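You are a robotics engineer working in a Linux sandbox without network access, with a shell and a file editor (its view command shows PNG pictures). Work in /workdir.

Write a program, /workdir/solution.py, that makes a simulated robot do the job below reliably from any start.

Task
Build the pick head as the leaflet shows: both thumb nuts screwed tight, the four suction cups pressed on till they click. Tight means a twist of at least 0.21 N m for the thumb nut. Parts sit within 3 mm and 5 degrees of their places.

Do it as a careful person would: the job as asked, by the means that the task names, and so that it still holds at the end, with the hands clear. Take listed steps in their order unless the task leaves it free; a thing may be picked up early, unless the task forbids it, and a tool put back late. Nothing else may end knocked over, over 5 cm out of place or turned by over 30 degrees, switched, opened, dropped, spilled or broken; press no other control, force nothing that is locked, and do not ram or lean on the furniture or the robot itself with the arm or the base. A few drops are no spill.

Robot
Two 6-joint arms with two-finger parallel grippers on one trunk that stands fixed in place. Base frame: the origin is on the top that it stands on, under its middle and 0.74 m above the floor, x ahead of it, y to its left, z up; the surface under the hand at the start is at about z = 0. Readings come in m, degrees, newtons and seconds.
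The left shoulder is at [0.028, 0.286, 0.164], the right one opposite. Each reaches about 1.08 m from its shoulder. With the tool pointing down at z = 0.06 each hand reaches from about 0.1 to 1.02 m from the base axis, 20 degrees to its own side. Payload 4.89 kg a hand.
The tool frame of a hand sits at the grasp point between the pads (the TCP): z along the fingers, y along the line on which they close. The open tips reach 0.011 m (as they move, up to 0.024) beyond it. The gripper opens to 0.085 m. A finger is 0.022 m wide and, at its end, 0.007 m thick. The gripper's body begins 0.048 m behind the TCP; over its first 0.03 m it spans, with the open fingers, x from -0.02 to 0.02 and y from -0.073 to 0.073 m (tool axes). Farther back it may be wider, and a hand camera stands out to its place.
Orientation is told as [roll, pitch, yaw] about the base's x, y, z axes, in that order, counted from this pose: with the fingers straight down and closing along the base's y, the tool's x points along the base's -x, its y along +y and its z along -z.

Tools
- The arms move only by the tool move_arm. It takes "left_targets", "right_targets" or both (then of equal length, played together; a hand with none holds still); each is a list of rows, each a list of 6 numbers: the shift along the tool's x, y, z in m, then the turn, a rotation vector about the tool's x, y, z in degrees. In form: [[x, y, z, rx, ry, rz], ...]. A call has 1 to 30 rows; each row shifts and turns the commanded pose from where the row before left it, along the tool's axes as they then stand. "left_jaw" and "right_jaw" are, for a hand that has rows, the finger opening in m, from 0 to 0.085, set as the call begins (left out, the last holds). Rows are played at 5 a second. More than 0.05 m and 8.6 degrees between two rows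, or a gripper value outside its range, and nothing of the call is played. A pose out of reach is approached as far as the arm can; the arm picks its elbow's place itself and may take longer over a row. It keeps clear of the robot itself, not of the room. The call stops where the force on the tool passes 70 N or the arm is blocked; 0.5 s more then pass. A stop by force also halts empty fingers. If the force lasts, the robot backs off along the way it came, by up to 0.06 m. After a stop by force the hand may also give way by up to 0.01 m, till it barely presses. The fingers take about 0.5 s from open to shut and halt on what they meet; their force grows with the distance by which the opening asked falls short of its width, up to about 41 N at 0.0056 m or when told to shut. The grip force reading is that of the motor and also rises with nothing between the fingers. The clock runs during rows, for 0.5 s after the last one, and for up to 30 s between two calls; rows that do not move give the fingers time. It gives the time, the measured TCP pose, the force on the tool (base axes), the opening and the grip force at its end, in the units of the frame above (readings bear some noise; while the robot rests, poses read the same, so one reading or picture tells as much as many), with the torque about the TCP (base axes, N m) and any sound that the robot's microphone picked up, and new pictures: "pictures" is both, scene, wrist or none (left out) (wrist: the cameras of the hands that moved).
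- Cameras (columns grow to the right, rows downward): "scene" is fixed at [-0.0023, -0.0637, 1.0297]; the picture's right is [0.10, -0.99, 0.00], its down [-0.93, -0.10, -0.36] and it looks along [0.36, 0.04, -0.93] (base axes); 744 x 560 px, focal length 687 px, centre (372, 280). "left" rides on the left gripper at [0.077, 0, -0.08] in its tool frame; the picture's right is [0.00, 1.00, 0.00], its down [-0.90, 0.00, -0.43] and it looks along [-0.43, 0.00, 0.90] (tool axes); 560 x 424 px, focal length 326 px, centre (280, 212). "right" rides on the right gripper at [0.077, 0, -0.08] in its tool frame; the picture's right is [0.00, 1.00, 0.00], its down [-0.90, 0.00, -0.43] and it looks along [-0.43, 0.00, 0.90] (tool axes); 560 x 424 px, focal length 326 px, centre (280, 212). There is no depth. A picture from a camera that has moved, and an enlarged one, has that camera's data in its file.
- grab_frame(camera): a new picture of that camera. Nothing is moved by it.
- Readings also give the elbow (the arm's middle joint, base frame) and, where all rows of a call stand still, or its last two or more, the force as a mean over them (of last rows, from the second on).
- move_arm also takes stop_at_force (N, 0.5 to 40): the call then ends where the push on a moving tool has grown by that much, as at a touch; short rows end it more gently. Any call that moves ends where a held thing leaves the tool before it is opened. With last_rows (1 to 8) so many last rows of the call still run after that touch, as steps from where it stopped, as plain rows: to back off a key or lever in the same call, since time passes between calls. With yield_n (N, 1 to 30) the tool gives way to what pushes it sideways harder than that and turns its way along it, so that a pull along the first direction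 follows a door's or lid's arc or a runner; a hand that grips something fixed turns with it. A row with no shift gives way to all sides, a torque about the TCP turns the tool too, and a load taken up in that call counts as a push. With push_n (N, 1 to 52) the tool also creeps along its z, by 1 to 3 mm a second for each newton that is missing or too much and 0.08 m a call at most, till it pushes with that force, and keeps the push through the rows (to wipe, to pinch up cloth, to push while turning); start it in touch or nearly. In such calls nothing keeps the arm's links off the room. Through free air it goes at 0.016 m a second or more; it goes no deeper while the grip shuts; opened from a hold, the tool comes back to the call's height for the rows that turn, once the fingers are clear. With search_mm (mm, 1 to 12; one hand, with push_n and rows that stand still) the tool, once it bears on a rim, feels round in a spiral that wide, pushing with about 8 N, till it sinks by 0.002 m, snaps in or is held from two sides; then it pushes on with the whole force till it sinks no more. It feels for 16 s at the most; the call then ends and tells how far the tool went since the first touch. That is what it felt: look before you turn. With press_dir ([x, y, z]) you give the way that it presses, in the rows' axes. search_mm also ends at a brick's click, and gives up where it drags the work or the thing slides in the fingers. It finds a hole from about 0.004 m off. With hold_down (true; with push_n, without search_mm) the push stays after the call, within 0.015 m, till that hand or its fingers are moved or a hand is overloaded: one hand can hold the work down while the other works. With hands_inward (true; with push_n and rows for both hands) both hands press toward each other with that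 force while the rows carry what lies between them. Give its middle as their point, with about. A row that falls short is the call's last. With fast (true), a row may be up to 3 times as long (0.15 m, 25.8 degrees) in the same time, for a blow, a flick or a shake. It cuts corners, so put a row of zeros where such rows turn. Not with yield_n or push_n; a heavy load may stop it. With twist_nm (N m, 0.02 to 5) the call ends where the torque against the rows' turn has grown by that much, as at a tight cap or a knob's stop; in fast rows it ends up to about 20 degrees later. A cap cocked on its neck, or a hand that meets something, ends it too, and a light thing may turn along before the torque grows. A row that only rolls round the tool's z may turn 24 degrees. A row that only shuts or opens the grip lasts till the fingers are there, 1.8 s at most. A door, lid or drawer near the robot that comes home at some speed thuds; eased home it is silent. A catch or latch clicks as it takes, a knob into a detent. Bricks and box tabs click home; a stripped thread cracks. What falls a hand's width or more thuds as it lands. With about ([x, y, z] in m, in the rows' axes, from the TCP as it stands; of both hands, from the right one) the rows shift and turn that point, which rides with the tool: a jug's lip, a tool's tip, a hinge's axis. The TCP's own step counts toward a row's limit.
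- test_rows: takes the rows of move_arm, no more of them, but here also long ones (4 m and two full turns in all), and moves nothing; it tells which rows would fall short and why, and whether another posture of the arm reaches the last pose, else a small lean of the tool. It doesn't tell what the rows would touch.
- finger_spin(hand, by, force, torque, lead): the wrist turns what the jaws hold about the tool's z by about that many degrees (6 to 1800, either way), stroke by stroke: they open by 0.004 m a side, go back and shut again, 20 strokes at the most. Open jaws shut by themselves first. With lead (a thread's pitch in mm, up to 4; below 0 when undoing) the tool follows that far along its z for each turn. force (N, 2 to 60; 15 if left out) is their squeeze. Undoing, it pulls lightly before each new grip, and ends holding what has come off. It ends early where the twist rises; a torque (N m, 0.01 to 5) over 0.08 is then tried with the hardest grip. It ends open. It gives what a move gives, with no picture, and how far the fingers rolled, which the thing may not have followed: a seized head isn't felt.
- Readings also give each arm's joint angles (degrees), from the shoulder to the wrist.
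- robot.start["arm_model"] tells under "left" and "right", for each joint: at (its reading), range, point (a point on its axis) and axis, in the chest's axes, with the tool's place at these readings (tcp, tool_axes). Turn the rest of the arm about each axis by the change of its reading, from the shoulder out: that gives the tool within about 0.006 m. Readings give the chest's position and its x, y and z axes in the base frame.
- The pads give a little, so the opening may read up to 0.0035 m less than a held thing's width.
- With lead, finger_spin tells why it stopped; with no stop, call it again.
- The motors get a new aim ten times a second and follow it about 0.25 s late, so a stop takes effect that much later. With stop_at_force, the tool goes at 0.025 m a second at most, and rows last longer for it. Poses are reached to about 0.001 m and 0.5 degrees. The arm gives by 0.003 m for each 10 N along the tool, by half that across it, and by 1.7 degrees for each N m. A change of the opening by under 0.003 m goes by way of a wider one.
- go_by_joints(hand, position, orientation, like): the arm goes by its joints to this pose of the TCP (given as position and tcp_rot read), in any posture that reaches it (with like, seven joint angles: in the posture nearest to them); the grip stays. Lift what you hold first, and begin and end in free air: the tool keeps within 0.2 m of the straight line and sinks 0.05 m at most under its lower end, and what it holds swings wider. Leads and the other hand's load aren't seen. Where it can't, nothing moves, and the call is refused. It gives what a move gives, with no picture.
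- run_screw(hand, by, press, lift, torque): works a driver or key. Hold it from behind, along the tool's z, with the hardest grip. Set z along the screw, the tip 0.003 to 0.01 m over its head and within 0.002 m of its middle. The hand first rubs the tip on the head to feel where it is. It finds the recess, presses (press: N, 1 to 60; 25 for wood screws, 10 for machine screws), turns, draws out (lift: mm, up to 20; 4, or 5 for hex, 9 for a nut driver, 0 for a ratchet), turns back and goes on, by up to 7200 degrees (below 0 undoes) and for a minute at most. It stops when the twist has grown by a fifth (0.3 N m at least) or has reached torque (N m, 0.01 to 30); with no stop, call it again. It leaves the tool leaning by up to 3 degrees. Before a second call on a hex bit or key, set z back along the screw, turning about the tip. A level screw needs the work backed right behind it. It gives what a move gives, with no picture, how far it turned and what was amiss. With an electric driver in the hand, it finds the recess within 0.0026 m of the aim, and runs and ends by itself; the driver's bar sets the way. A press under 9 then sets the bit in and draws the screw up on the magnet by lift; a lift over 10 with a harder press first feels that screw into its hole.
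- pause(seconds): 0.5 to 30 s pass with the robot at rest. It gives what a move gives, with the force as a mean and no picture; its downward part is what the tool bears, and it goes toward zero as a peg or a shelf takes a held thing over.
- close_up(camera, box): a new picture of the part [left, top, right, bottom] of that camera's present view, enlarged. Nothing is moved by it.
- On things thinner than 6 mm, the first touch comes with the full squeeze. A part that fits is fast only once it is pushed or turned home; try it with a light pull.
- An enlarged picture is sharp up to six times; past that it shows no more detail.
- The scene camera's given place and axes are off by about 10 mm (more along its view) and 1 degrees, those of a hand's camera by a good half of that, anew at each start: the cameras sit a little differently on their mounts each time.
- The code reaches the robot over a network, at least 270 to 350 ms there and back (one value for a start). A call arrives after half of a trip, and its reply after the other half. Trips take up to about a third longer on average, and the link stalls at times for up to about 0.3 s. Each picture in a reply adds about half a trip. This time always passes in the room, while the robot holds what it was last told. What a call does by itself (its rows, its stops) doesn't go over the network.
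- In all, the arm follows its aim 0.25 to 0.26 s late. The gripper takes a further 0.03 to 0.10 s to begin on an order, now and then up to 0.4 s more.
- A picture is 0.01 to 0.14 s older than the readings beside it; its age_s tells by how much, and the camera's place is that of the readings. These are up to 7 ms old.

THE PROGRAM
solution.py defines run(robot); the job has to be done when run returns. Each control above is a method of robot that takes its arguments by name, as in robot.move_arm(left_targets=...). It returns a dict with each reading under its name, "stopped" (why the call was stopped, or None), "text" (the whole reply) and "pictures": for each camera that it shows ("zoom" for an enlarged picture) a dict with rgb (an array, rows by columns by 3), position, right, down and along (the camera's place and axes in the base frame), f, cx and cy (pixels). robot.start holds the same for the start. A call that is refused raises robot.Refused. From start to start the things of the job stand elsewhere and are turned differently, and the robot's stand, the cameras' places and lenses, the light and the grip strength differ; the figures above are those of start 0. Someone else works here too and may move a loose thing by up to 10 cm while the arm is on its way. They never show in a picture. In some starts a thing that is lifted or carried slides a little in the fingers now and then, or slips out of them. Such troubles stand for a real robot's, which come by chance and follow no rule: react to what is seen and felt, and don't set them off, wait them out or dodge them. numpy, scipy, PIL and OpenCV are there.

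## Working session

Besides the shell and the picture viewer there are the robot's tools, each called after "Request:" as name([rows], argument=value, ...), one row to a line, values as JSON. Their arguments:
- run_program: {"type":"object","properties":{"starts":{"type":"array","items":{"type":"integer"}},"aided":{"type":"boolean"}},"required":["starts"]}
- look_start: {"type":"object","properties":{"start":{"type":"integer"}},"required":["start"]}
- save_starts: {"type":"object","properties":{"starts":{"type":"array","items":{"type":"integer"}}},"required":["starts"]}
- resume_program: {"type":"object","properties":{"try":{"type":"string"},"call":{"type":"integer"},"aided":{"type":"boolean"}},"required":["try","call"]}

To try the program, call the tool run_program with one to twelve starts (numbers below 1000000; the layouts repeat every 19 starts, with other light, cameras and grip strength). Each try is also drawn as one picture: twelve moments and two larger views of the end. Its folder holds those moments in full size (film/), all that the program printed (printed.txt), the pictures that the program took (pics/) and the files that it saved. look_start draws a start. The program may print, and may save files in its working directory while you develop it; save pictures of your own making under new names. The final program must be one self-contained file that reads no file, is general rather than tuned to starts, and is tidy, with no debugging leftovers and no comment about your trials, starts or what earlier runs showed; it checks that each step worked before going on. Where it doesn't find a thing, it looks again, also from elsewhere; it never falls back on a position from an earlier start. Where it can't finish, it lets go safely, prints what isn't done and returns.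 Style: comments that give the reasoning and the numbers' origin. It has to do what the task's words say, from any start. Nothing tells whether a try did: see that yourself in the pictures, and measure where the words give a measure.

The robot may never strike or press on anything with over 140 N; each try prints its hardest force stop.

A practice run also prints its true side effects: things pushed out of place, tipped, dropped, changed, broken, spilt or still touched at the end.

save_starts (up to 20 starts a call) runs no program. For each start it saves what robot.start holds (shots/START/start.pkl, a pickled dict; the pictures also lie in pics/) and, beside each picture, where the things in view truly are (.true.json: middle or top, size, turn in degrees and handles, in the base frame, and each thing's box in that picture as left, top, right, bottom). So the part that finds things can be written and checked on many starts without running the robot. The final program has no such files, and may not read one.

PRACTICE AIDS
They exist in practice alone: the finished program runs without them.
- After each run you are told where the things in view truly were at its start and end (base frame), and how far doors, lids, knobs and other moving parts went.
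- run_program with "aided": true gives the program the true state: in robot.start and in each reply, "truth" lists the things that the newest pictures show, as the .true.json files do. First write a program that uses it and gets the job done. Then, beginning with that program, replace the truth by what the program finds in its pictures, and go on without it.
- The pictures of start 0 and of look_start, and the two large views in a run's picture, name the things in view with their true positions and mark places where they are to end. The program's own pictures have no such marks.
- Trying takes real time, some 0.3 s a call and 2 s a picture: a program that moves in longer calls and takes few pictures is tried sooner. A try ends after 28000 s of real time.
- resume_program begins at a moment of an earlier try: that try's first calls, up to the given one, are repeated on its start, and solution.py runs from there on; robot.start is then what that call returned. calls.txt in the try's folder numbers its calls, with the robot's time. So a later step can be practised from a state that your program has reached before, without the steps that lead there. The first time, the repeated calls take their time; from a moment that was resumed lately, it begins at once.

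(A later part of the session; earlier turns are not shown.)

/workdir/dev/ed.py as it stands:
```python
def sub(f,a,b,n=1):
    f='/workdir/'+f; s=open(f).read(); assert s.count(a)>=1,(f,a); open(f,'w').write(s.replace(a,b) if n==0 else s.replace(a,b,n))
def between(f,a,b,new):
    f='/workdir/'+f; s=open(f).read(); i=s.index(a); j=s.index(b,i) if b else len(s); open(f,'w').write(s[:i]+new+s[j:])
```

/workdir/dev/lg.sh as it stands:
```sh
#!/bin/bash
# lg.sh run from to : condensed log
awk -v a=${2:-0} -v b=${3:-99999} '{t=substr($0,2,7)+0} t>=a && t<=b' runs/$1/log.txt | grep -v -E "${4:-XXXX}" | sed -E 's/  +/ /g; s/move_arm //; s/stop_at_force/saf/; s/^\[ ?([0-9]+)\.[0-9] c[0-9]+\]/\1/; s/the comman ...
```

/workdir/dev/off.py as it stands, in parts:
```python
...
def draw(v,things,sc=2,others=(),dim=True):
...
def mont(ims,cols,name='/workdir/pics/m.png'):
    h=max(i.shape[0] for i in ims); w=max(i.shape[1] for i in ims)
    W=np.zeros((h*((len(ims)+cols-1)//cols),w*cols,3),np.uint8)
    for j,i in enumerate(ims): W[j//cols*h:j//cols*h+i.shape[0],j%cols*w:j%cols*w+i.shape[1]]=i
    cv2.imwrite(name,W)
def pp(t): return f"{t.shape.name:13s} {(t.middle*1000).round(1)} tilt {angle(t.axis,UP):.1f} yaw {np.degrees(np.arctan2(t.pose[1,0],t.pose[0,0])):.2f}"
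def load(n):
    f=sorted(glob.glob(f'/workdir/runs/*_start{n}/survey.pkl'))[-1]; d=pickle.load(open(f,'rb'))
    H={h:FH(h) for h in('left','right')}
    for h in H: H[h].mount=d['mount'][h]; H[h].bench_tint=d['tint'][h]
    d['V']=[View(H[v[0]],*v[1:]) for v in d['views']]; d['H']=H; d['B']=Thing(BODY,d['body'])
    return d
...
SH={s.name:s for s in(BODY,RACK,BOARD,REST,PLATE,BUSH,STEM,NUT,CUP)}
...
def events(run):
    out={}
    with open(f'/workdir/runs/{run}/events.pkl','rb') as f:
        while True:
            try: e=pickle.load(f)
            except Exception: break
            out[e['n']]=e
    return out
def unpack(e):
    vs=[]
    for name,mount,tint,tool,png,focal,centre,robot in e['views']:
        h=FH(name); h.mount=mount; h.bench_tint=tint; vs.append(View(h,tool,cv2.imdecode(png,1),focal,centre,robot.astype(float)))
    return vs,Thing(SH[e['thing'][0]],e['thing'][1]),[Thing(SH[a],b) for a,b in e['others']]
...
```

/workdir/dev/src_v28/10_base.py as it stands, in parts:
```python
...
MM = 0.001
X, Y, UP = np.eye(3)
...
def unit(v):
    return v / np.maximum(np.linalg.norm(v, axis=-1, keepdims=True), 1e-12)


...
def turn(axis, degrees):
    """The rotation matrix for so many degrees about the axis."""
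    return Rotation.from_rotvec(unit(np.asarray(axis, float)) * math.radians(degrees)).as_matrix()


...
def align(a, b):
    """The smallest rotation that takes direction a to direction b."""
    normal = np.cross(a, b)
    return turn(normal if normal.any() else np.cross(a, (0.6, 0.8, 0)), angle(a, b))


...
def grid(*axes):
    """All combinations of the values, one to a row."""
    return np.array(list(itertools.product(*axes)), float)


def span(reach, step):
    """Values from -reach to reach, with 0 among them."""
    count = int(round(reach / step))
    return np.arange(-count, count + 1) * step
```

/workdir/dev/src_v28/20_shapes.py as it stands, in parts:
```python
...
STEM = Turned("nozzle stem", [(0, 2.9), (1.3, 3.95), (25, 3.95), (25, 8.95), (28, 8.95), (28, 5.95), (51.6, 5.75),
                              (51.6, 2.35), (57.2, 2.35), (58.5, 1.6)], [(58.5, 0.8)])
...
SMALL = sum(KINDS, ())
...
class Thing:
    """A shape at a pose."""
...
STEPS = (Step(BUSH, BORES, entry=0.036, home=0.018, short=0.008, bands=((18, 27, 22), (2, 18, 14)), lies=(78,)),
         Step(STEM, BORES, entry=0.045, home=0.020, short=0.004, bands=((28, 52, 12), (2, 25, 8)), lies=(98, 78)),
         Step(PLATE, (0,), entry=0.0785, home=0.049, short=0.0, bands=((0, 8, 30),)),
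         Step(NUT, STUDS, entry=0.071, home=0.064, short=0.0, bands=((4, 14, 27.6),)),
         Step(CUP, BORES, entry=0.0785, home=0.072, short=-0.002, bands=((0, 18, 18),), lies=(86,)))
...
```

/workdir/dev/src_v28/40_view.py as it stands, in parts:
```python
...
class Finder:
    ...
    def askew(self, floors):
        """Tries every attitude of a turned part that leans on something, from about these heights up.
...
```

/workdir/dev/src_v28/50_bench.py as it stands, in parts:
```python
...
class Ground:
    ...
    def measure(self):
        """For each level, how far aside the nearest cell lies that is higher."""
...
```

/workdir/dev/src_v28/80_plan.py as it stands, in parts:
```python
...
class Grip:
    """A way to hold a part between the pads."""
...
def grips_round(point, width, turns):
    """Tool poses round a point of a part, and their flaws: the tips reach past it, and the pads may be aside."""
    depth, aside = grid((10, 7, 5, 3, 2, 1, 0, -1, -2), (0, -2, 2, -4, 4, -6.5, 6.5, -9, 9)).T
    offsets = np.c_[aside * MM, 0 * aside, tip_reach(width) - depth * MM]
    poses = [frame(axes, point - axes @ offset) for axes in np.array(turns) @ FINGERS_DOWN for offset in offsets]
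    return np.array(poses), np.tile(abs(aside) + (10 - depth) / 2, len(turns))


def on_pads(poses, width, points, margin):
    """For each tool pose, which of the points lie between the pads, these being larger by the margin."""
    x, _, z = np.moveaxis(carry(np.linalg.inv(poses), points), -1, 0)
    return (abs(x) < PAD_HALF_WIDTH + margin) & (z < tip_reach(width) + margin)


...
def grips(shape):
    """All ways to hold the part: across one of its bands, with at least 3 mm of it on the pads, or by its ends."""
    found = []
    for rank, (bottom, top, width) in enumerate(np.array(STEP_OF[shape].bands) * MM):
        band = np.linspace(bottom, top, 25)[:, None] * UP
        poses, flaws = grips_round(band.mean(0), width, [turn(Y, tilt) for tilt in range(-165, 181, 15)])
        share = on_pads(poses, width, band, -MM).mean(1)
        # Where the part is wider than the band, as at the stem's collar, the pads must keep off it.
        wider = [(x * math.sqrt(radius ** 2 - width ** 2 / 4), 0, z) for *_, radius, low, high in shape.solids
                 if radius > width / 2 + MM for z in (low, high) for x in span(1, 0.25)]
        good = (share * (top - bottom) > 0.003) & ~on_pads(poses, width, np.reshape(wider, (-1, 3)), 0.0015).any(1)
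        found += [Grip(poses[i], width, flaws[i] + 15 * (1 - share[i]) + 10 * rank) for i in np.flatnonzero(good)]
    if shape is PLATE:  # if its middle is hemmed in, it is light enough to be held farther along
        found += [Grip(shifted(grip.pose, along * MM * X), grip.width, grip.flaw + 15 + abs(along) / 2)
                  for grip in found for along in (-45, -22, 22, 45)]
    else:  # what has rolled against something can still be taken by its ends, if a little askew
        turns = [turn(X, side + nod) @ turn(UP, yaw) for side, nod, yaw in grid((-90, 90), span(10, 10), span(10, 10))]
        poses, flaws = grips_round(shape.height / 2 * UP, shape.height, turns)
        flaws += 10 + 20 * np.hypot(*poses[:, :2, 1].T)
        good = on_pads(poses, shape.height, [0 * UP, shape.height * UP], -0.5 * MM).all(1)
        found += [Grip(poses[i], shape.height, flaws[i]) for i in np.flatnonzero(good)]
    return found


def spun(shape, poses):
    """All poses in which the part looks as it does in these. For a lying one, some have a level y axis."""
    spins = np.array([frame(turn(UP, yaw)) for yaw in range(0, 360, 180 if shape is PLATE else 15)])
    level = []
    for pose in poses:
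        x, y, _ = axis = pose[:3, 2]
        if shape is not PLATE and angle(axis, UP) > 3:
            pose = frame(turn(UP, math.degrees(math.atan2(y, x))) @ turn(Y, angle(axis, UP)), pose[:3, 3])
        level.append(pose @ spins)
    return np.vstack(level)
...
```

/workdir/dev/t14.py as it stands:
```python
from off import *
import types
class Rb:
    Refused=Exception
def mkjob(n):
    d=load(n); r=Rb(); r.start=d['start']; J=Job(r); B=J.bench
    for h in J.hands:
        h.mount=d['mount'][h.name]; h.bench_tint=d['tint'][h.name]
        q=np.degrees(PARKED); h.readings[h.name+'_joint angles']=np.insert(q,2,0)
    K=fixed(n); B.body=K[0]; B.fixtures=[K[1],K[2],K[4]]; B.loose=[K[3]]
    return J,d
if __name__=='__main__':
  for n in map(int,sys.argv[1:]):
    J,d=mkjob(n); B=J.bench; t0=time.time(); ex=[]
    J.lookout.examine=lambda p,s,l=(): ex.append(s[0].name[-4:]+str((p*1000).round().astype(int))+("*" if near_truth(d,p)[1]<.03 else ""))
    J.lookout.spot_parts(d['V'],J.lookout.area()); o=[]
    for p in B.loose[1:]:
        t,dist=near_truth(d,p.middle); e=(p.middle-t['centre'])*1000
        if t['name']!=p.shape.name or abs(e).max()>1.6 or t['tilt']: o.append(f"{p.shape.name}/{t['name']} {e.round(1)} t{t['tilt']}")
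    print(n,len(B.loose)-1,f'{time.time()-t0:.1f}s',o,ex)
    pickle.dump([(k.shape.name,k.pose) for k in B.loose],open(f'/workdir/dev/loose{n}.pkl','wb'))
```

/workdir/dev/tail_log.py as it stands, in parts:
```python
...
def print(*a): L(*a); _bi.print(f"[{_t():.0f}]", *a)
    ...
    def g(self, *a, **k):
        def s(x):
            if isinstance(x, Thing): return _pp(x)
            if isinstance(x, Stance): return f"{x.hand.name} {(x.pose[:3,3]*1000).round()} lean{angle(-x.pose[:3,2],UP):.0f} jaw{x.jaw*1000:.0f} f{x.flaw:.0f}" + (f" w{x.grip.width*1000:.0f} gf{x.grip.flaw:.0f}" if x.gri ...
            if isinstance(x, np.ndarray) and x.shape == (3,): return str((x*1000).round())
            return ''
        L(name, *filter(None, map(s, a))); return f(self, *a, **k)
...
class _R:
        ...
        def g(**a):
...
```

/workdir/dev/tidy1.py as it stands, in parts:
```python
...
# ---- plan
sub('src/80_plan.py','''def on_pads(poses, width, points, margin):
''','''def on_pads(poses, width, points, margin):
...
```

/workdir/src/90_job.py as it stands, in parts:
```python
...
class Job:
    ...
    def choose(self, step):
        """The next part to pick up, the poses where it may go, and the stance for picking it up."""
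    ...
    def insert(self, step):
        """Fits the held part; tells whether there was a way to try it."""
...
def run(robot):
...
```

```bash
cd /workdir; W=200 dev/lg.sh 034_start4542 140 340 "_jaw|saf" | head -70; ls runs/034_start4542; cat dev/mc2.py; cd dev; N=$(grep -oE "#[0-9]+ search bush" ../runs/034_start4542/log.txt | tr -dc '0-9\n' | sed -n '1p;3p' | tr '\n' ' '); OMP_NUM_THREADS=1 python3 - $N <<'E'
from off import *
E=events('034_start4542'); ims=[]
for n in sys.argv[1:]:
    vs,t,o=unpack(E[int(n)]); print(pp(t), t.axis)
    for v in vs: ims.append(draw(v,[t]+o,1,o,False))
mont(ims,2)
E
```

```text
141 insert
143 #4 load bush [280.3 22.2 107.2] t0.1 d[0. 0. 0.] 0.0 L0.79
143 #5 approach/track_body body [280.1 4.7 35.5] t0.0 d[ 0.3 -0.3] -0.1 L0.93 
146 l {'saf': 6} at [278.6 22.6 61.9] [-0.2, -0.1, 0.0] op21.6 g22.9 F[0.0, 1.8, -0.7] T0.03
152 #6 sight_on_body/track_body body [279.9 5. 35.5] t0.0 d[-0.2 0.3] 0.1 L0.93 
152 #7 seat bush [279.9 23. 31.3] t0.1 L0.94 
152 pick bush [443.8 158.1 13.4] t0.0 left [444. 158. 37.] lean0 jaw34 f0 w22 gf0
155 #8 _rck/recheck bush [443.8 158.1 13.4] t0.0 d[0. 0.] 0.0 L0.00 NO
155 setback: a guide bush isn't where it was
155 recover
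158 review [444. 158. 13.]
171 spot_parts
171 examine [358. 201. 8.]
178 #9 search bush [355.7 203.6 9.4] t78.0 L0.68
178 pick bush [431.8 247. 13.4] t0.0 left [432. 247. 37.] lean0 jaw34 f0 w22 gf0
183 #10 _rck/recheck bush [432.2 246.8 13.4] t0.0 d[ 0.4 -0.2] -0.0 L0.92 
186 l {'saf': 6} at [433.7 248. 37.5] [0.0, -0.1, -7.2] op34.5 g0.1 F[-0.4, 0.3, 0.0] T0.02
192 insert
195 #11 load bush [281.8 58.7 105.3] t0.1 d[ 0. -0. -0.] 0.0 L0.77
195 #12 approach/track_body body [279.9 4.9 35.5] t0.0 d[-0. -0.1] -0.1 L0.93 
198 l {'saf': 6} at [280. 57.3 72.8] [0.1, -0.3, -60.0] op21.9 g23.0 F[0.0, -0.2, -0.1] T-0.01 stopped in row 4 (left hand): the force on the tool changed by as much as was asked; 
199 l {'saf': 12} at [280.2 57.6 63.6] [0.0, 0.2, -60.0] op21.9 g22.6 F[0.7, -0.5, -0.9] T0.0
205 #13 sight_on_body/track_body body [280. 5. 35.5] t0.0 d[0.2 0.1] 0.1 L0.93 
205 #14 seat bush [279.6 58.8 31.4] t0.3 L0.92 
205 pick bush [414.8 344.2 13.4] t0.0 right [415. 344. 37.] lean0 jaw34 f0 w22 gf0
217 #15 _rck/recheck bush [415.2 344.3 13.4] t0.0 d[0.4 0.2] -0.0 L0.92 
220 r {'saf': 6} at [417.5 346.1 38.5] [0.1, 0.0, -9.5] op33.9 g0.1 F[0.3, 0.3, 0.1] T0.0
227 insert
230 #16 load bush [279.4 -8.9 102.4] t0.2 d[0. 0. 0.] 0.0 L0.68
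230 #17 approach/track_body body [279.8 5.2 35.5] t0.0 d[-0.3 0.3] 0.1 L0.95 
233 r {'saf': 6} at [280.7 -11. 73.4] [0.2, -0.2, 60.3] op20.7 g22.7 F[0.0, 0.5, 0.1] T-0.02 stopped in row 4 (right hand): the force on the tool changed by as much as was asked; 
235 r {'saf': 12} at [280.9 -11.4 66. ] [0.0, 0.2, 59.9] op20.7 g22.8 F[0.5, 1.3, 0.1] T0.01
240 #18 sight_on_body/track_body body [280.1 5.4 35.5] t0.0 d[0.3 0.2] 0.0 L0.93 
240 #19 seat bush [280.4 -12.9 31.7] t0.3 L0.98 
240 examine [356. 204. 9.]
249 #20 search bush [355.9 203.7 9.4] t78.0 L0.72
249 setback: there is no room to grip a guide bush
249 recover
253 review [356. 204. 9.]
263 #21 review/track_body body [280.3 5.3 35.5] t0.0 d[ 0.2 -0.1] 0.0 L0.92 
263 #22 review bush [355.8 203.5 9.4] t78.0 d[-0.1 -0.2] 0.1 L0.61 
263 spot_parts
263 examine [356. 204. 9.]
272 #23 search bush [355.6 203.3 9.4] t78.0 L0.83
272 setback: there is no room to grip a guide bush
272 recover
275 review [356. 204. 9.]
288 #24 review/track_body body [280.5 5.4 35.5] t0.0 d[0.2 0.1] 0.0 L0.92 
288 #25 review bush [355.9 203.4 9.4] t78.0 d[0.3 0. ] 0.1 L0.63 
288 spot_parts
288 examine [356. 203. 9.]
296 #26 search bush [355.9 203.4 9.4] t78.0 L0.63
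296 setback: there is no room to grip a guide bush
296 recover
301 review [356. 203. 9.]
311 #27 review/track_body body [280.5 5. 35.5] t0.0 d[-0. -0.3] 0.0 L0.91 
311 #28 review bush [355.9 203.2 9.4] t78.0 d[-0. -0.1] -0.1 L0.54 
311 spot_parts
311 examine [356. 203. 9.]
320 #29 search bush [355.7 203.2 9.4] t78.0 L0.85
320 setback: there is no room to grip a guide bush
320 recover
323 review [356. 203. 9.]
333 #30 review/track_body body [280.4 5.2 35.5] t0.0 d[-0.1 0.1] -0.0 L0.92 
333 #31 review bush [355.7 203.1 9.4] t78.0 d[ 0. -0.1] -0.0 L0.65 
333 spot_parts
333 stopped: GiveUp('there is no room to grip a guide bush')
333 finish
calls.txt
events.pkl
film
film.png
log.txt
pics
printed.txt
solution.py
state155.pkl
state249.pkl
state272.pkl
state296.pkl
state320.pkl
"""kinematic Monte Carlo of whole regrip chains: mc2.py seed N layouts..."""
from t14 import *
import os
rng=np.random.default_rng(int(sys.argv[1])); N=int(sys.argv[2])
ATT={BUSH:[0,180,180,77.5,77.5],STEM:[97.7],NUT:[0,180,180,90],CUP:[0,180,180,86,86]}
def rest(shape,xy,yaw,tilt,floor=0):
    t=posed(shape,np.r_[xy,0],turn(UP,yaw)@turn(Y,tilt)); pts=surf(t); t.pose[2,3]+=floor-pts[:,2].min(); return t
def surf(t):
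    P=t.shape.profile; z=np.r_[P[:,0],np.linspace(0,P[-1,0],12)]; r=np.r_[P[:,1],np.interp(z[len(P):],*P.T)]
    return carry(t.pose,np.vstack([ring(a,b,spacing=2*math.pi*a/16)[:,0] for a,b in zip(r,z)]))
def free(B,t):
    p=surf(t); p=p[p[:,2]>.002]; g=B.ground
    return g.aside_of(p)[0].min()>0 and all(o.distance(p).min()>0 for o in B.things() if math.dist(o.middle,t.middle)<o.shape.radius+.04) and np.hypot(p[:,0],p[:,1]).min()>.055 and all(np.hypot(*(p[:,:2]-f).T).min()>.08 for f in FEET)
def dbg(self,goal,jaw):
    ends = np.array([self.joints, goal]); own_room, end_room = self.gaps(ends, jaw); print(self.name,np.degrees(ends).round().tolist(),own_room,end_room)
    poses=self.linkage.forward(ends); in_front = frame(FINGERS_DOWN, (0.36, -0.15 * self.linkage.side, 0))
    for detour, height in itertools.product((False, True), (0.14, 0.2, 0.27, 0.34, 0.42)):
        stops = np.array([poses[0], *[in_front] *2* detour, poses[1]]); stops[:, 2, 3] = np.maximum(stops[:, 2, 3], height)
        q, able = self.linkage.inverse(stops, spare=0); q[:, 5] = ends[:, 5].repeat(1 + detour)
        if not able.all(): print(detour,height,able); continue
        corners = [ends[0], *q, ends[1]]
        legs = [self.rows_between(a, b) for a, b in itertools.pairwise(corners) if abs(a - b).max() > 1e-4]
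        print('   ',detour,height,[((self.gaps(l,jaw)[0].min()*1000).round().item(),(self.gaps(l,jaw)[1].min()*1000).round().item()) for l in legs])
def go(h,s,jaw,log):
    setq(h.other,PARKED); q,a=h.linkage.inverse(np.array([s.hover,s.pose]),spare=.01); r=h.route(q[0],jaw)
    if r is None: log.append('NOROUTE'); h.mishaps.append((q[0],25)); return False
    g=min(h.gaps(r,jaw)[0].min(),h.gaps(q,s.jaw)[0].min())
    if g<.033: log.append(f'gap{g*1000:.0f}')
    if g<.026: log.append('BALK'); h.mishaps.append((q[1],40)); return False
    setq(h,q[0]); return True
res=[]; r2=np.random.default_rng(0)
for n in map(int,sys.argv[3:]):
    J,d=mkjob(n); B=J.bench
    ALL=[Thing(SH[a],b) for a,b in pickle.load(open(f'/workdir/dev/loose{n}.pkl','rb'))]; B.loose=ALL
    B.ground.carve(d['V'],B.things()); order=[p for st in STEPS for p in ALL if p.shape is st.shape]
    k=0
    while k<N:
        i=rng.integers(len(order)); p=order[i]
        if p.shape is PLATE or p.pose[2,3]>.005: continue
        rest_=[o for o in order[i+1:] if o.shape is not p.shape]; B.loose=list(rest_); B.fitted=[]
        for q in order:
            if q is not p and q not in rest_: B.fitted.append(Thing(q.shape,(lambda f:f[rng.integers(len(f))])(B.free_seats(STEP_OF[q.shape]))))
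        st=STEP_OF[p.shape]; tilt=rng.choice(ATT[p.shape]); yaw=rng.uniform(0,360); xy=p.middle[:2].copy()
        if not free(B,rest(p.shape,xy,yaw,tilt)): continue
        dr=(turn(UP,yaw+90+rng.normal(0,30))@X)[:2]; hit=False
        for s in range(int(rng.uniform(5,100)/2)):
            if free(B,rest(p.shape,xy+dr*.002,yaw,tilt)): xy+=dr*.002
            else: hit=True; break
        k+=1; cur=rest(p.shape,xy,yaw,tilt); t0=time.time(); log=[]; ok=False; J.detours=[]; J.deadlocks=9; J.hand=J.hands[0]
        for h in J.hands: h.mishaps=[]; h.load=None; setq(h,PARKED)
        B.loose=rest_+[cur]
        if os.environ.get('ONLY') and f'{n}.{k}' not in os.environ['ONLY'].split(): continue
        for hop in range(7):
            h=J.hand
            if not h.load:
                try: part,T,s=J.choose(st)
                except (Setback,GiveUp): log.append('NONE'); break
                h=J.hand=s.hand; log.append(f"{h.name[0]}w{s.grip.width*1000:.0f}f{s.flaw:.0f}")
                if not go(h,s,WIDE_OPEN,log): continue
                B.loose=list(rest_); h.load=Thing(p.shape,np.linalg.inv(s.grip.pose)); h.width=s.grip.width
            if (pl:=plan_place(h,J.seats(st))) and pl.flaw<60*(1+len(J.detours)):
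                if go(h,pl,h.width,log): ok=True; log.append(f'in{pl.flaw:.0f}'); break
                continue
            o=[(on+pl.flaw,pl) for on,T in J.resting_places(p.shape) if (pl:=plan_place(h,T))]
            if not o: log.append('NOPLACE'); break
            pl=min(o,key=first)[1]
            if not go(h,pl,h.width,log): continue
            new=Thing(p.shape,pl.pose@h.load.pose); h.load=None; J.detours.append(new.middle); a=angle(new.axis,UP)
            cur=rest(p.shape,new.middle[:2]+r2.normal(0,.001,2),math.degrees(math.atan2(new.axis[1],new.axis[0]))+r2.normal(0,2),min(ATT[p.shape],key=lambda x:abs(x-a))); B.loose=rest_+[cur]
            log.append(f'>{a:.0f}@{(cur.middle[:2]*1000).round().astype(int)}f{pl.flaw:.0f}')
        if not ok or os.environ.get('ALL') or any(x[:3] in('NOR','BAL','gap') for x in log) or len(J.detours)>2: print(f'{n}.{k}',p.shape.name[-4:],tilt,(xy*1000).round(),'hit' if hit else '',*log,f'{time.time()-t0:.0f}s','' if ok else '<<<<<<',flush=True)
        res.append(ok)
        if not ok:
            c=cur.middle; x,y=np.meshgrid(np.arange(.1,-.1,-.0006),np.arange(.1,-.1,-.0006),indexing='ij'); P=np.dstack([x+c[0],y+c[1],0*x]); im=np.full(x.shape+(3,),255,np.uint8)
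            g=B.ground; ij=np.clip(np.rint((P[...,:2]-g.CORNER)/g.CELL).astype(int),0,np.subtract(g.SIZE,1)); hh=g.height[ij[...,0],ij[...,1]]
            for z in (.004,.009,.015,.025,.035,.05,.07):
                for o in B.things():
                    if math.dist(o.middle,c)<.25: hh=np.where(o.distance(P+z*UP)<0,np.maximum(hh,z),hh)
            im=cv2.applyColorMap(np.uint8(np.clip(hh/.1,0,1)*255),cv2.COLORMAP_TURBO); im[hh<=.006]=255
            im[np.min([cur.distance(P+z*UP) for z in (.005,.009,.012)],0)<0]=0
            cv2.putText(im,f'{n}.{k}',(5,20),0,.6,(0,0,255),2); cv2.imwrite(f'/tmp/f_{n}.{k}.png',im)
print(np.mean(res),len(res))
guide bush    [355.7 203.6   9.4] tilt 78.0 yaw -49.88 [ 0.6304 -0.7479  0.2079]
guide bush    [355.6 203.3   9.4] tilt 78.0 yaw -50.17 [ 0.6265 -0.7512  0.2079]
```

View /workdir/pics/m.png

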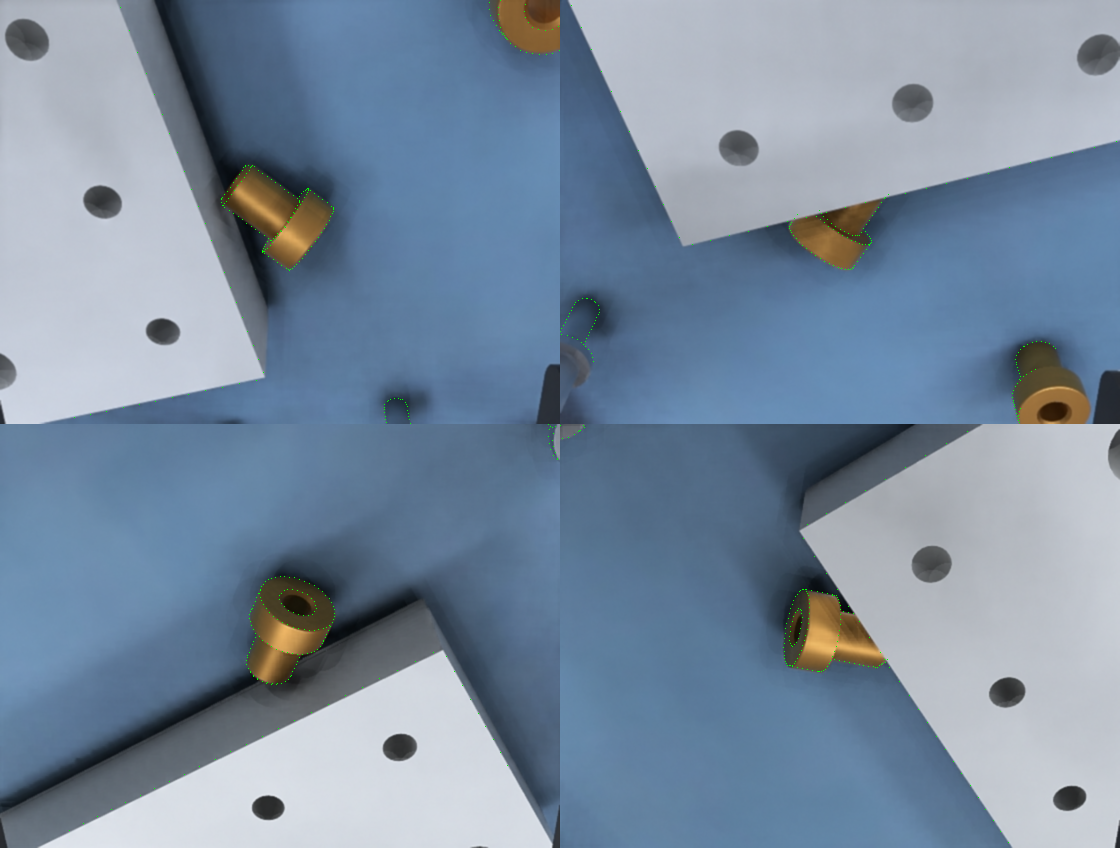

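```bash
cd /workdir && sed -n 1,75p src/30_arm.py; cat dev/t14.py | head -30; grep -l "state" dev/t*.py
```

```text
# ------------------------------------------------------------ the robot's shape

FINGERS_DOWN = np.diag([-1.0, 1.0, -1.0])  # the tool's axes when its angles read zero
# The hand camera's place by the data sheet; its axes are the picture's right, down and along.
CAMERA_TILT = 25.5
CAMERA = frame(turn(Y, -CAMERA_TILT) @ turn(UP, 90), (0.077, 0, -0.08))
WIDE_OPEN = 0.085
PAD_HALF_WIDTH, TIP_THICKNESS = 0.011, 0.007
FINGER = Shape("finger", [box(23, 14, -50, 0.5)])  # its end, a little oversize, from the tip backward


def tool_axes(roll, pitch, yaw):
    return Rotation.from_euler("xyz", [roll, pitch, yaw], degrees=True).as_matrix() @ FINGERS_DOWN


def tip_reach(jaw):
    """How far the tips lie beyond the TCP. They swing on 57 mm links: 11 mm when open, 24 mm when shut."""
    return np.sqrt(0.05715 ** 2 - (jaw / 2 - 0.0049) ** 2) - 0.0323


def palm_spheres(jaw):
    """The gripper without its fingers' ends, in the tool frame; after the data sheet and side views of it."""
    tip, half = tip_reach(jaw), jaw / 2
    parts = [chain((0, 0, -0.065), (0, 0, -0.085), 0.024, 2),
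             chain((0, 0, -0.115), (0, 0, -0.145), 0.040, 2),
             chain((0.05, 0, -0.120), (0.083, 0, -0.105), 0.024, 2),  # camera on its stalk
             chain((-0.042, 0, -0.100), (-0.042, 0, -0.115), 0.021, 2)]  # connector box
    for side in (-1, 1):
        knuckle = (0, side * (0.047 + jaw / 10), -0.072)
        parts += [chain((0, side * (half + 0.010), tip - 0.050), knuckle, 0.015, 5),
                  chain((0, side * (half + 0.004), tip - 0.058), (0, side * 0.015, -0.066), 0.020, 3),
                  chain(knuckle, (0, side * 0.025, -0.088), 0.018, 3)]
    return np.vstack(parts)


@functools.cache
def hand_spheres(jaw):
    """The whole gripper, coarsely, for free travel."""
    tip, middle = tip_reach(jaw), jaw / 2 + 0.006
    return np.vstack([palm_spheres(jaw),
                      *(chain((0, y, tip - 0.008), (0, y, tip - 0.04), 0.013, 4) for y in (-middle, middle))])


def jaw_for(width, margin):
    """The opening with which to come down over a part that may be off by the margin; 2 mm a side are the least."""
    return width + 2 * (margin + 0.002)


@functools.cache
def grip_spheres(width, jaw):
    """The room that the gripper needs to shut on a part from that opening; the fingers as exact points."""
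    tip, wide = tip_reach(width), PAD_HALF_WIDTH
    pads = grid(np.linspace(-wide, wide, 7), np.outer([-1, 1], [width / 2 + 0.002, jaw / 2 + TIP_THICKNESS]).flat,
                tip - np.array([0, 4, 9, 15, 22, 30, 38]) * MM)
    backs = grid(np.linspace(-wide + 0.002, wide - 0.002, 5), [-jaw / 2 - 0.0135, jaw / 2 + 0.0135],
                 tip - np.array([7, 12, 18, 26, 34, 42]) * MM)
    points = np.vstack([pads, backs])
    return np.vstack([palm_spheres(jaw), np.c_[points, np.zeros(len(points))]])


# The robot's own mast between the arms: foot, bracket and pole.
MAST = np.vstack([chain((0, 0, 0.01), (0, 0, 0.05), 0.05, 2),
                  chain((-0.04, 0, 0.115), (0.035, 0, 0.115), 0.032, 3),
                  chain((0, 0, 0.14), (0, 0, 0.86), 0.02, 25)])


class Linkage:
    """Kinematics of one arm, elbow up. The left arm is the right one's mirror image.

    The joints are: swing about the vertical; lift, bend and tip in the arm's plane; sway out of it; roll.
    """

    # Link lengths, as the distances between the axes in robot.start["arm_model"].
    UPPER, FORE, ASIDE, WRIST, HAND = 0.425, 0.392, 0.134, 0.100, 0.242

from off import *
import types
class Rb:
    Refused=Exception
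def mkjob(n):
    d=load(n); r=Rb(); r.start=d['start']; J=Job(r); B=J.bench
    for h in J.hands:
        h.mount=d['mount'][h.name]; h.bench_tint=d['tint'][h.name]
        q=np.degrees(PARKED); h.readings[h.name+'_joint angles']=np.insert(q,2,0)
    K=fixed(n); B.body=K[0]; B.fixtures=[K[1],K[2],K[4]]; B.loose=[K[3]]
    return J,d
if __name__=='__main__':
  for n in map(int,sys.argv[1:]):
    J,d=mkjob(n); B=J.bench; t0=time.time(); ex=[]
    J.lookout.examine=lambda p,s,l=(): ex.append(s[0].name[-4:]+str((p*1000).round().astype(int))+("*" if near_truth(d,p)[1]<.03 else ""))
    J.lookout.spot_parts(d['V'],J.lookout.area()); o=[]
    for p in B.loose[1:]:
        t,dist=near_truth(d,p.middle); e=(p.middle-t['centre'])*1000
        if t['name']!=p.shape.name or abs(e).max()>1.6 or t['tilt']: o.append(f"{p.shape.name}/{t['name']} {e.round(1)} t{t['tilt']}")
    print(n,len(B.loose)-1,f'{time.time()-t0:.1f}s',o,ex)
    pickle.dump([(k.shape.name,k.pose) for k in B.loose],open(f'/workdir/dev/loose{n}.pkl','wb'))
dev/t36.py
dev/t38.py
dev/t39.py
dev/t40.py
dev/t42.py
dev/t43.py
dev/t45.py
dev/t47.py
dev/t52.py
dev/t53.py
dev/tail_log.py
```

```bash
cd /workdir && cat dev/t52.py | head -30; python3 - <<'E'
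import sys; sys.path.insert(0,'dev')
from ed import *
between('src/80_plan.py','''    else:  # what has rolled against something''','''    return found''','''        return found
    # What has rolled against something can still be taken by its ends or from corner to corner, if a little askew.
    turns = [turn(X, side + nod) @ turn(UP, yaw) for side, nod, yaw in grid((-90, 90), span(10, 10), span(10, 10))]
    foot, head = shape.profile[[0, -1], 1] * MM
    for skew in (0,) if shape is STEM else (0, -1, 1):
        ends = np.array([(-skew * foot, 0, 0), (skew * head, 0, shape.height)])
        width, across = math.dist(*ends), unit(ends[1] - ends[0])
        poses, flaws = grips_round(ends.mean(0), width, align(UP, across) @ turns)
        flaws += 10 + 15 * abs(skew) + 20 * np.linalg.norm(np.cross(poses[:, :3, 1], across), axis=1)
        good = on_pads(poses, width, ends, -0.5 * MM).all(1)
        found += [Grip(poses[i], width, flaws[i]) for i in np.flatnonzero(good)]
''')
E
cat > dev/t56.py <<'E'
from t14 import *
def fromstate(run,t):
    J,d=mkjob(int(run.split('start')[1])%19); B=J.bench; s=pickle.load(open(f'/workdir/runs/{run}/state{t}.pkl','rb'))
    B.ground.height=s['h'].astype(float).round(4); B.ground.measure(); T=[[Thing(SH[a],b) for a,b in ts] for ts in s['things']]
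    (B.body,),B.fixtures,B.loose,B.fitted=T; return J
if __name__=='__main__':
    print({s.name:(len(grips(s)),sorted({round(g.width*1000,1) for g in grips(s)})) for s in SMALL})
    J=fromstate('034_start4542',272); J.deadlocks=9; t0=time.time(); part,T,s=J.choose(STEPS[0])
    print(pp(part),len(T),s.hand.name,s.pose,s.jaw,s.flaw,s.grip.width,s.grip.flaw,time.time()-t0)
E
cd dev; OMP_NUM_THREADS=1 timeout 200 python3 t56.py
```

```text
from off import *
J=fromstate(sys.argv[1],sys.argv[2]); step=[s for s in STEPS if J.bench.free_seats(s)][0]
for rnd in range(2):
    t0=time.time()
    try:
        part,targets,st=J.choose(step); print(pp(part),st.hand.name,(st.pose[:3,3]*1000).round(),'lean',round(angle(-st.pose[:3,2],UP)),'flaw',round(st.flaw),'jaw',st.jaw,'grip',(st.grip.pose[:3,3]*1000).round(),'->',(targets[0][:3,3]*1000).round(),round(time.time()-t0,1))
    except Setback as e: print(e,time.time()-t0)
    g=grips(PLATE); g[:]=[x for x in g if x.flaw<25 and abs(x.pose[0,3])<.01]
{'guide bush': (3511, [np.float64(14.0), np.float64(22.0), 26.9, 31.6]), 'thumb nut': (3602, [14.0, 26.3, np.float64(27.6)]), 'suction cup': (3596, [17.8, np.float64(18.0), 24.5]), 'nozzle stem': (1694, [np.float64(8.0), np.float64(12.0), 58.5])}
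guide bush    [355.6 203.3   9.4] tilt 78.0 yaw -50.17 31 right [[-0.9824 -0.1311  0.1332  0.3597]
 [-0.1518  0.9754 -0.1597  0.2064]
 [-0.1089 -0.1771 -0.9781  0.0307]
 [ 0.      0.      0.      1.    ]] 0.03558342128395846 53.100000006177986 0.031583421283958454 37.50000000000001 1.310025930404663
```

```bash
cd /workdir && python3 - <<'E'
import sys; sys.path.insert(0,'dev')
from ed import *
between('src/80_plan.py','''    foot, head = shape.profile''','''        good = on_pads(poses, width, ends''','''    rims = itertools.combinations(shape.profile * MM, 2)
    diagonal = max(([(-r0, 0, z0), (r1, 0, z1)] for (z0, r0), (z1, r1) in rims), key=lambda ends: math.dist(*ends))
    for ends, flaw in ((np.outer([0, shape.height], UP), 10), *((diagonal * (UP + side * X), 25) for side in (-1, 1))):
        width, across = math.dist(*ends), unit(ends[1] - ends[0])
        poses, flaws = grips_round(ends.mean(0), width, align(UP, across) @ turns)
        flaws += flaw + 20 * np.linalg.norm(np.cross(poses[:, :3, 1], across), axis=1)
''')
E
cd dev; OMP_NUM_THREADS=1 timeout 200 python3 t56.py; ls loose*.pkl | tr '\n' ' '; rm -f /tmp/f_*.png
(OMP_NUM_THREADS=1 timeout 560 python3 mc2.py 11 25 0 1 2 3 4 5 6 7 8 > /tmp/a.txt 2>&1 & OMP_NUM_THREADS=1 timeout 560 python3 mc2.py 12 25 9 10 11 12 13 14 15 16 17 18 > /tmp/b.txt 2>&1; wait); cat /tmp/a.txt /tmp/b.txt | grep -E "<<<|^[01]\.[0-9]+ [0-9]+$|Error"
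```

```text
{'guide bush': (3511, [np.float64(14.0), np.float64(22.0), 26.9, 31.6]), 'thumb nut': (3418, [14.0, np.float64(27.6), 29.4]), 'suction cup': (3596, [17.8, np.float64(18.0), 24.5]), 'nozzle stem': (2454, [np.float64(8.0), np.float64(12.0), 58.5, 58.7])}
guide bush    [355.6 203.3   9.4] tilt 78.0 yaw -50.17 31 right [[-0.9824 -0.1311  0.1332  0.3597]
 [-0.1518  0.9754 -0.1597  0.2064]
 [-0.1089 -0.1771 -0.9781  0.0307]
 [ 0.      0.      0.      1.    ]] 0.03558342128395846 53.100000006177986 0.031583421283958454 37.50000000000001 1.298607587814331
loose0.pkl loose1.pkl loose10.pkl loose11.pkl loose16.pkl loose17.pkl loose18.pkl loose2.pkl loose3.pkl loose4.pkl loose7.pkl 1.8 stem 97.7 [165. 399.]  NONE 2s <<<<<<
1.10  nut 180 [ 554. -180.] hit NONE 0s <<<<<<
1.18 stem 97.7 [324. 137.] hit NONE 1s <<<<<<
3.14 bush 77.5 [250. 412.]  rw27f148 gap12 BALK rw27f188 gap12 BALK rw27f229 gap12 BALK rw27f269 gap12 BALK rw27f309 gap12 BALK rw27f349 gap12 BALK rw27f389 gap12 BALK 20s <<<<<<
4.6 bush 180.0 [170. -11.]  lw14f89 gap23 BALK rw14f89 gap23 BALK rw14f113 gap20 BALK lw14f113 gap20 BALK lw14f130 gap23 BALK rw14f129 gap23 BALK rw22f9 >180@[320   0]f1 7s <<<<<<
IndexError: list index out of range
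IndexError: list index out of range
```

```bash
cd /workdir/dev; rm -f /tmp/f_*.png
(OMP_NUM_THREADS=1 timeout 570 python3 mc2.py 11 35 0 1 2 3 4 > /tmp/a.txt 2>&1 & OMP_NUM_THREADS=1 timeout 570 python3 mc2.py 12 30 7 10 11 16 17 18 > /tmp/b.txt 2>&1; wait); cat /tmp/a.txt /tmp/b.txt | grep -E "<<<|^[01]\.[0-9]+ [0-9]+$|Error" | cut -c1-170; python3 - <<'E'
from off import *
mont([cv2.imread(f) for f in sorted(glob.glob('/tmp/f_*.png'))],4)
E
```

```text
1.8 stem 97.7 [324. 137.] hit NONE 1s <<<<<<
2.11  nut 180 [ 125. -352.] hit rw28f133 gap15 BALK lw28f142 gap13 BALK rw28f165 gap13 BALK lw28f182 gap11 BALK lw28f187 gap12 BALK rw28f196 gap15 BALK lw28f226 gap11 BAL
3.8 bush 77.5 [153. 379.]  rw32f155 gap14 BALK lw32f156 gap14 BALK rw32f183 gap12 BALK lw32f196 gap14 BALK rw32f211 gap14 BALK rw14f214 gap6 BALK lw32f235 gap7 BALK 33s <
3.30  nut 0 [ 122. -349.] hit lw28f90 gap19 BALK rw28f105 gap18 BALK lw28f129 gap16 BALK lw28f135 gap19 BALK rw28f138 gap16 BALK rw28f168 gap18 BALK lw28f173 gap17 BALK 5
3.34  cup 86 [87. -0.]  lw18f55 gap19 BALK rw18f55 gap19 BALK rw18f88 gap20 BALK lw18f89 gap20 BALK rw18f124 gap19 BALK lw18f125 gap19 BALK rw18f156 gap20 BALK 77s <<<<<<
4.5 stem 97.7 [328. 426.] hit NONE 0s <<<<<<
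4.6 bush 180.0 [134. 363.]  lw14f226 gap5 BALK rw14f108 gap19 BALK lw14f124 gap19 BALK rw14f136 gap19 BALK lw14f279 gap5 BALK rw14f160 gap17 BALK lw14f165 gap17 BALK 19s 
4.20 bush 0.0 [134. 358.]  rw22f76 gap21 BALK lw22f96 gap18 BALK rw22f110 gap20 BALK lw22f120 gap20 BALK rw22f124 gap20 BALK rw22f151 gap16 BALK lw22f169 gap18 BALK 76s <
4.24 stem 97.7 [321. 428.] hit NONE 0s <<<<<<
0.9485714285714286 175
10.2  cup 180 [415.  65.] hit NONE 0s <<<<<<
11.7 bush 180.0 [156. 449.]  lw14f230 gap6 BALK lw14f271 gap6 BALK rw14f230 gap6 BALK lw14f311 gap6 BALK rw14f270 gap6 BALK lw14f351 gap6 BALK rw14f310 gap6 BALK 9s <<<<<
16.6 stem 97.7 [211. 429.] hit NONE 0s <<<<<<
17.17 stem 97.7 [250. 427.] hit lw58f109 gap19 BALK rw58f111 gap19 BALK lw58f149 gap19 BALK rw58f151 gap19 BALK lw58f189 gap19 BALK rw58f191 gap19 BALK lw58f229 gap19 BAL
18.11  cup 0 [ 120. -487.]  NONE 2s <<<<<<
0.9722222222222222 180
```

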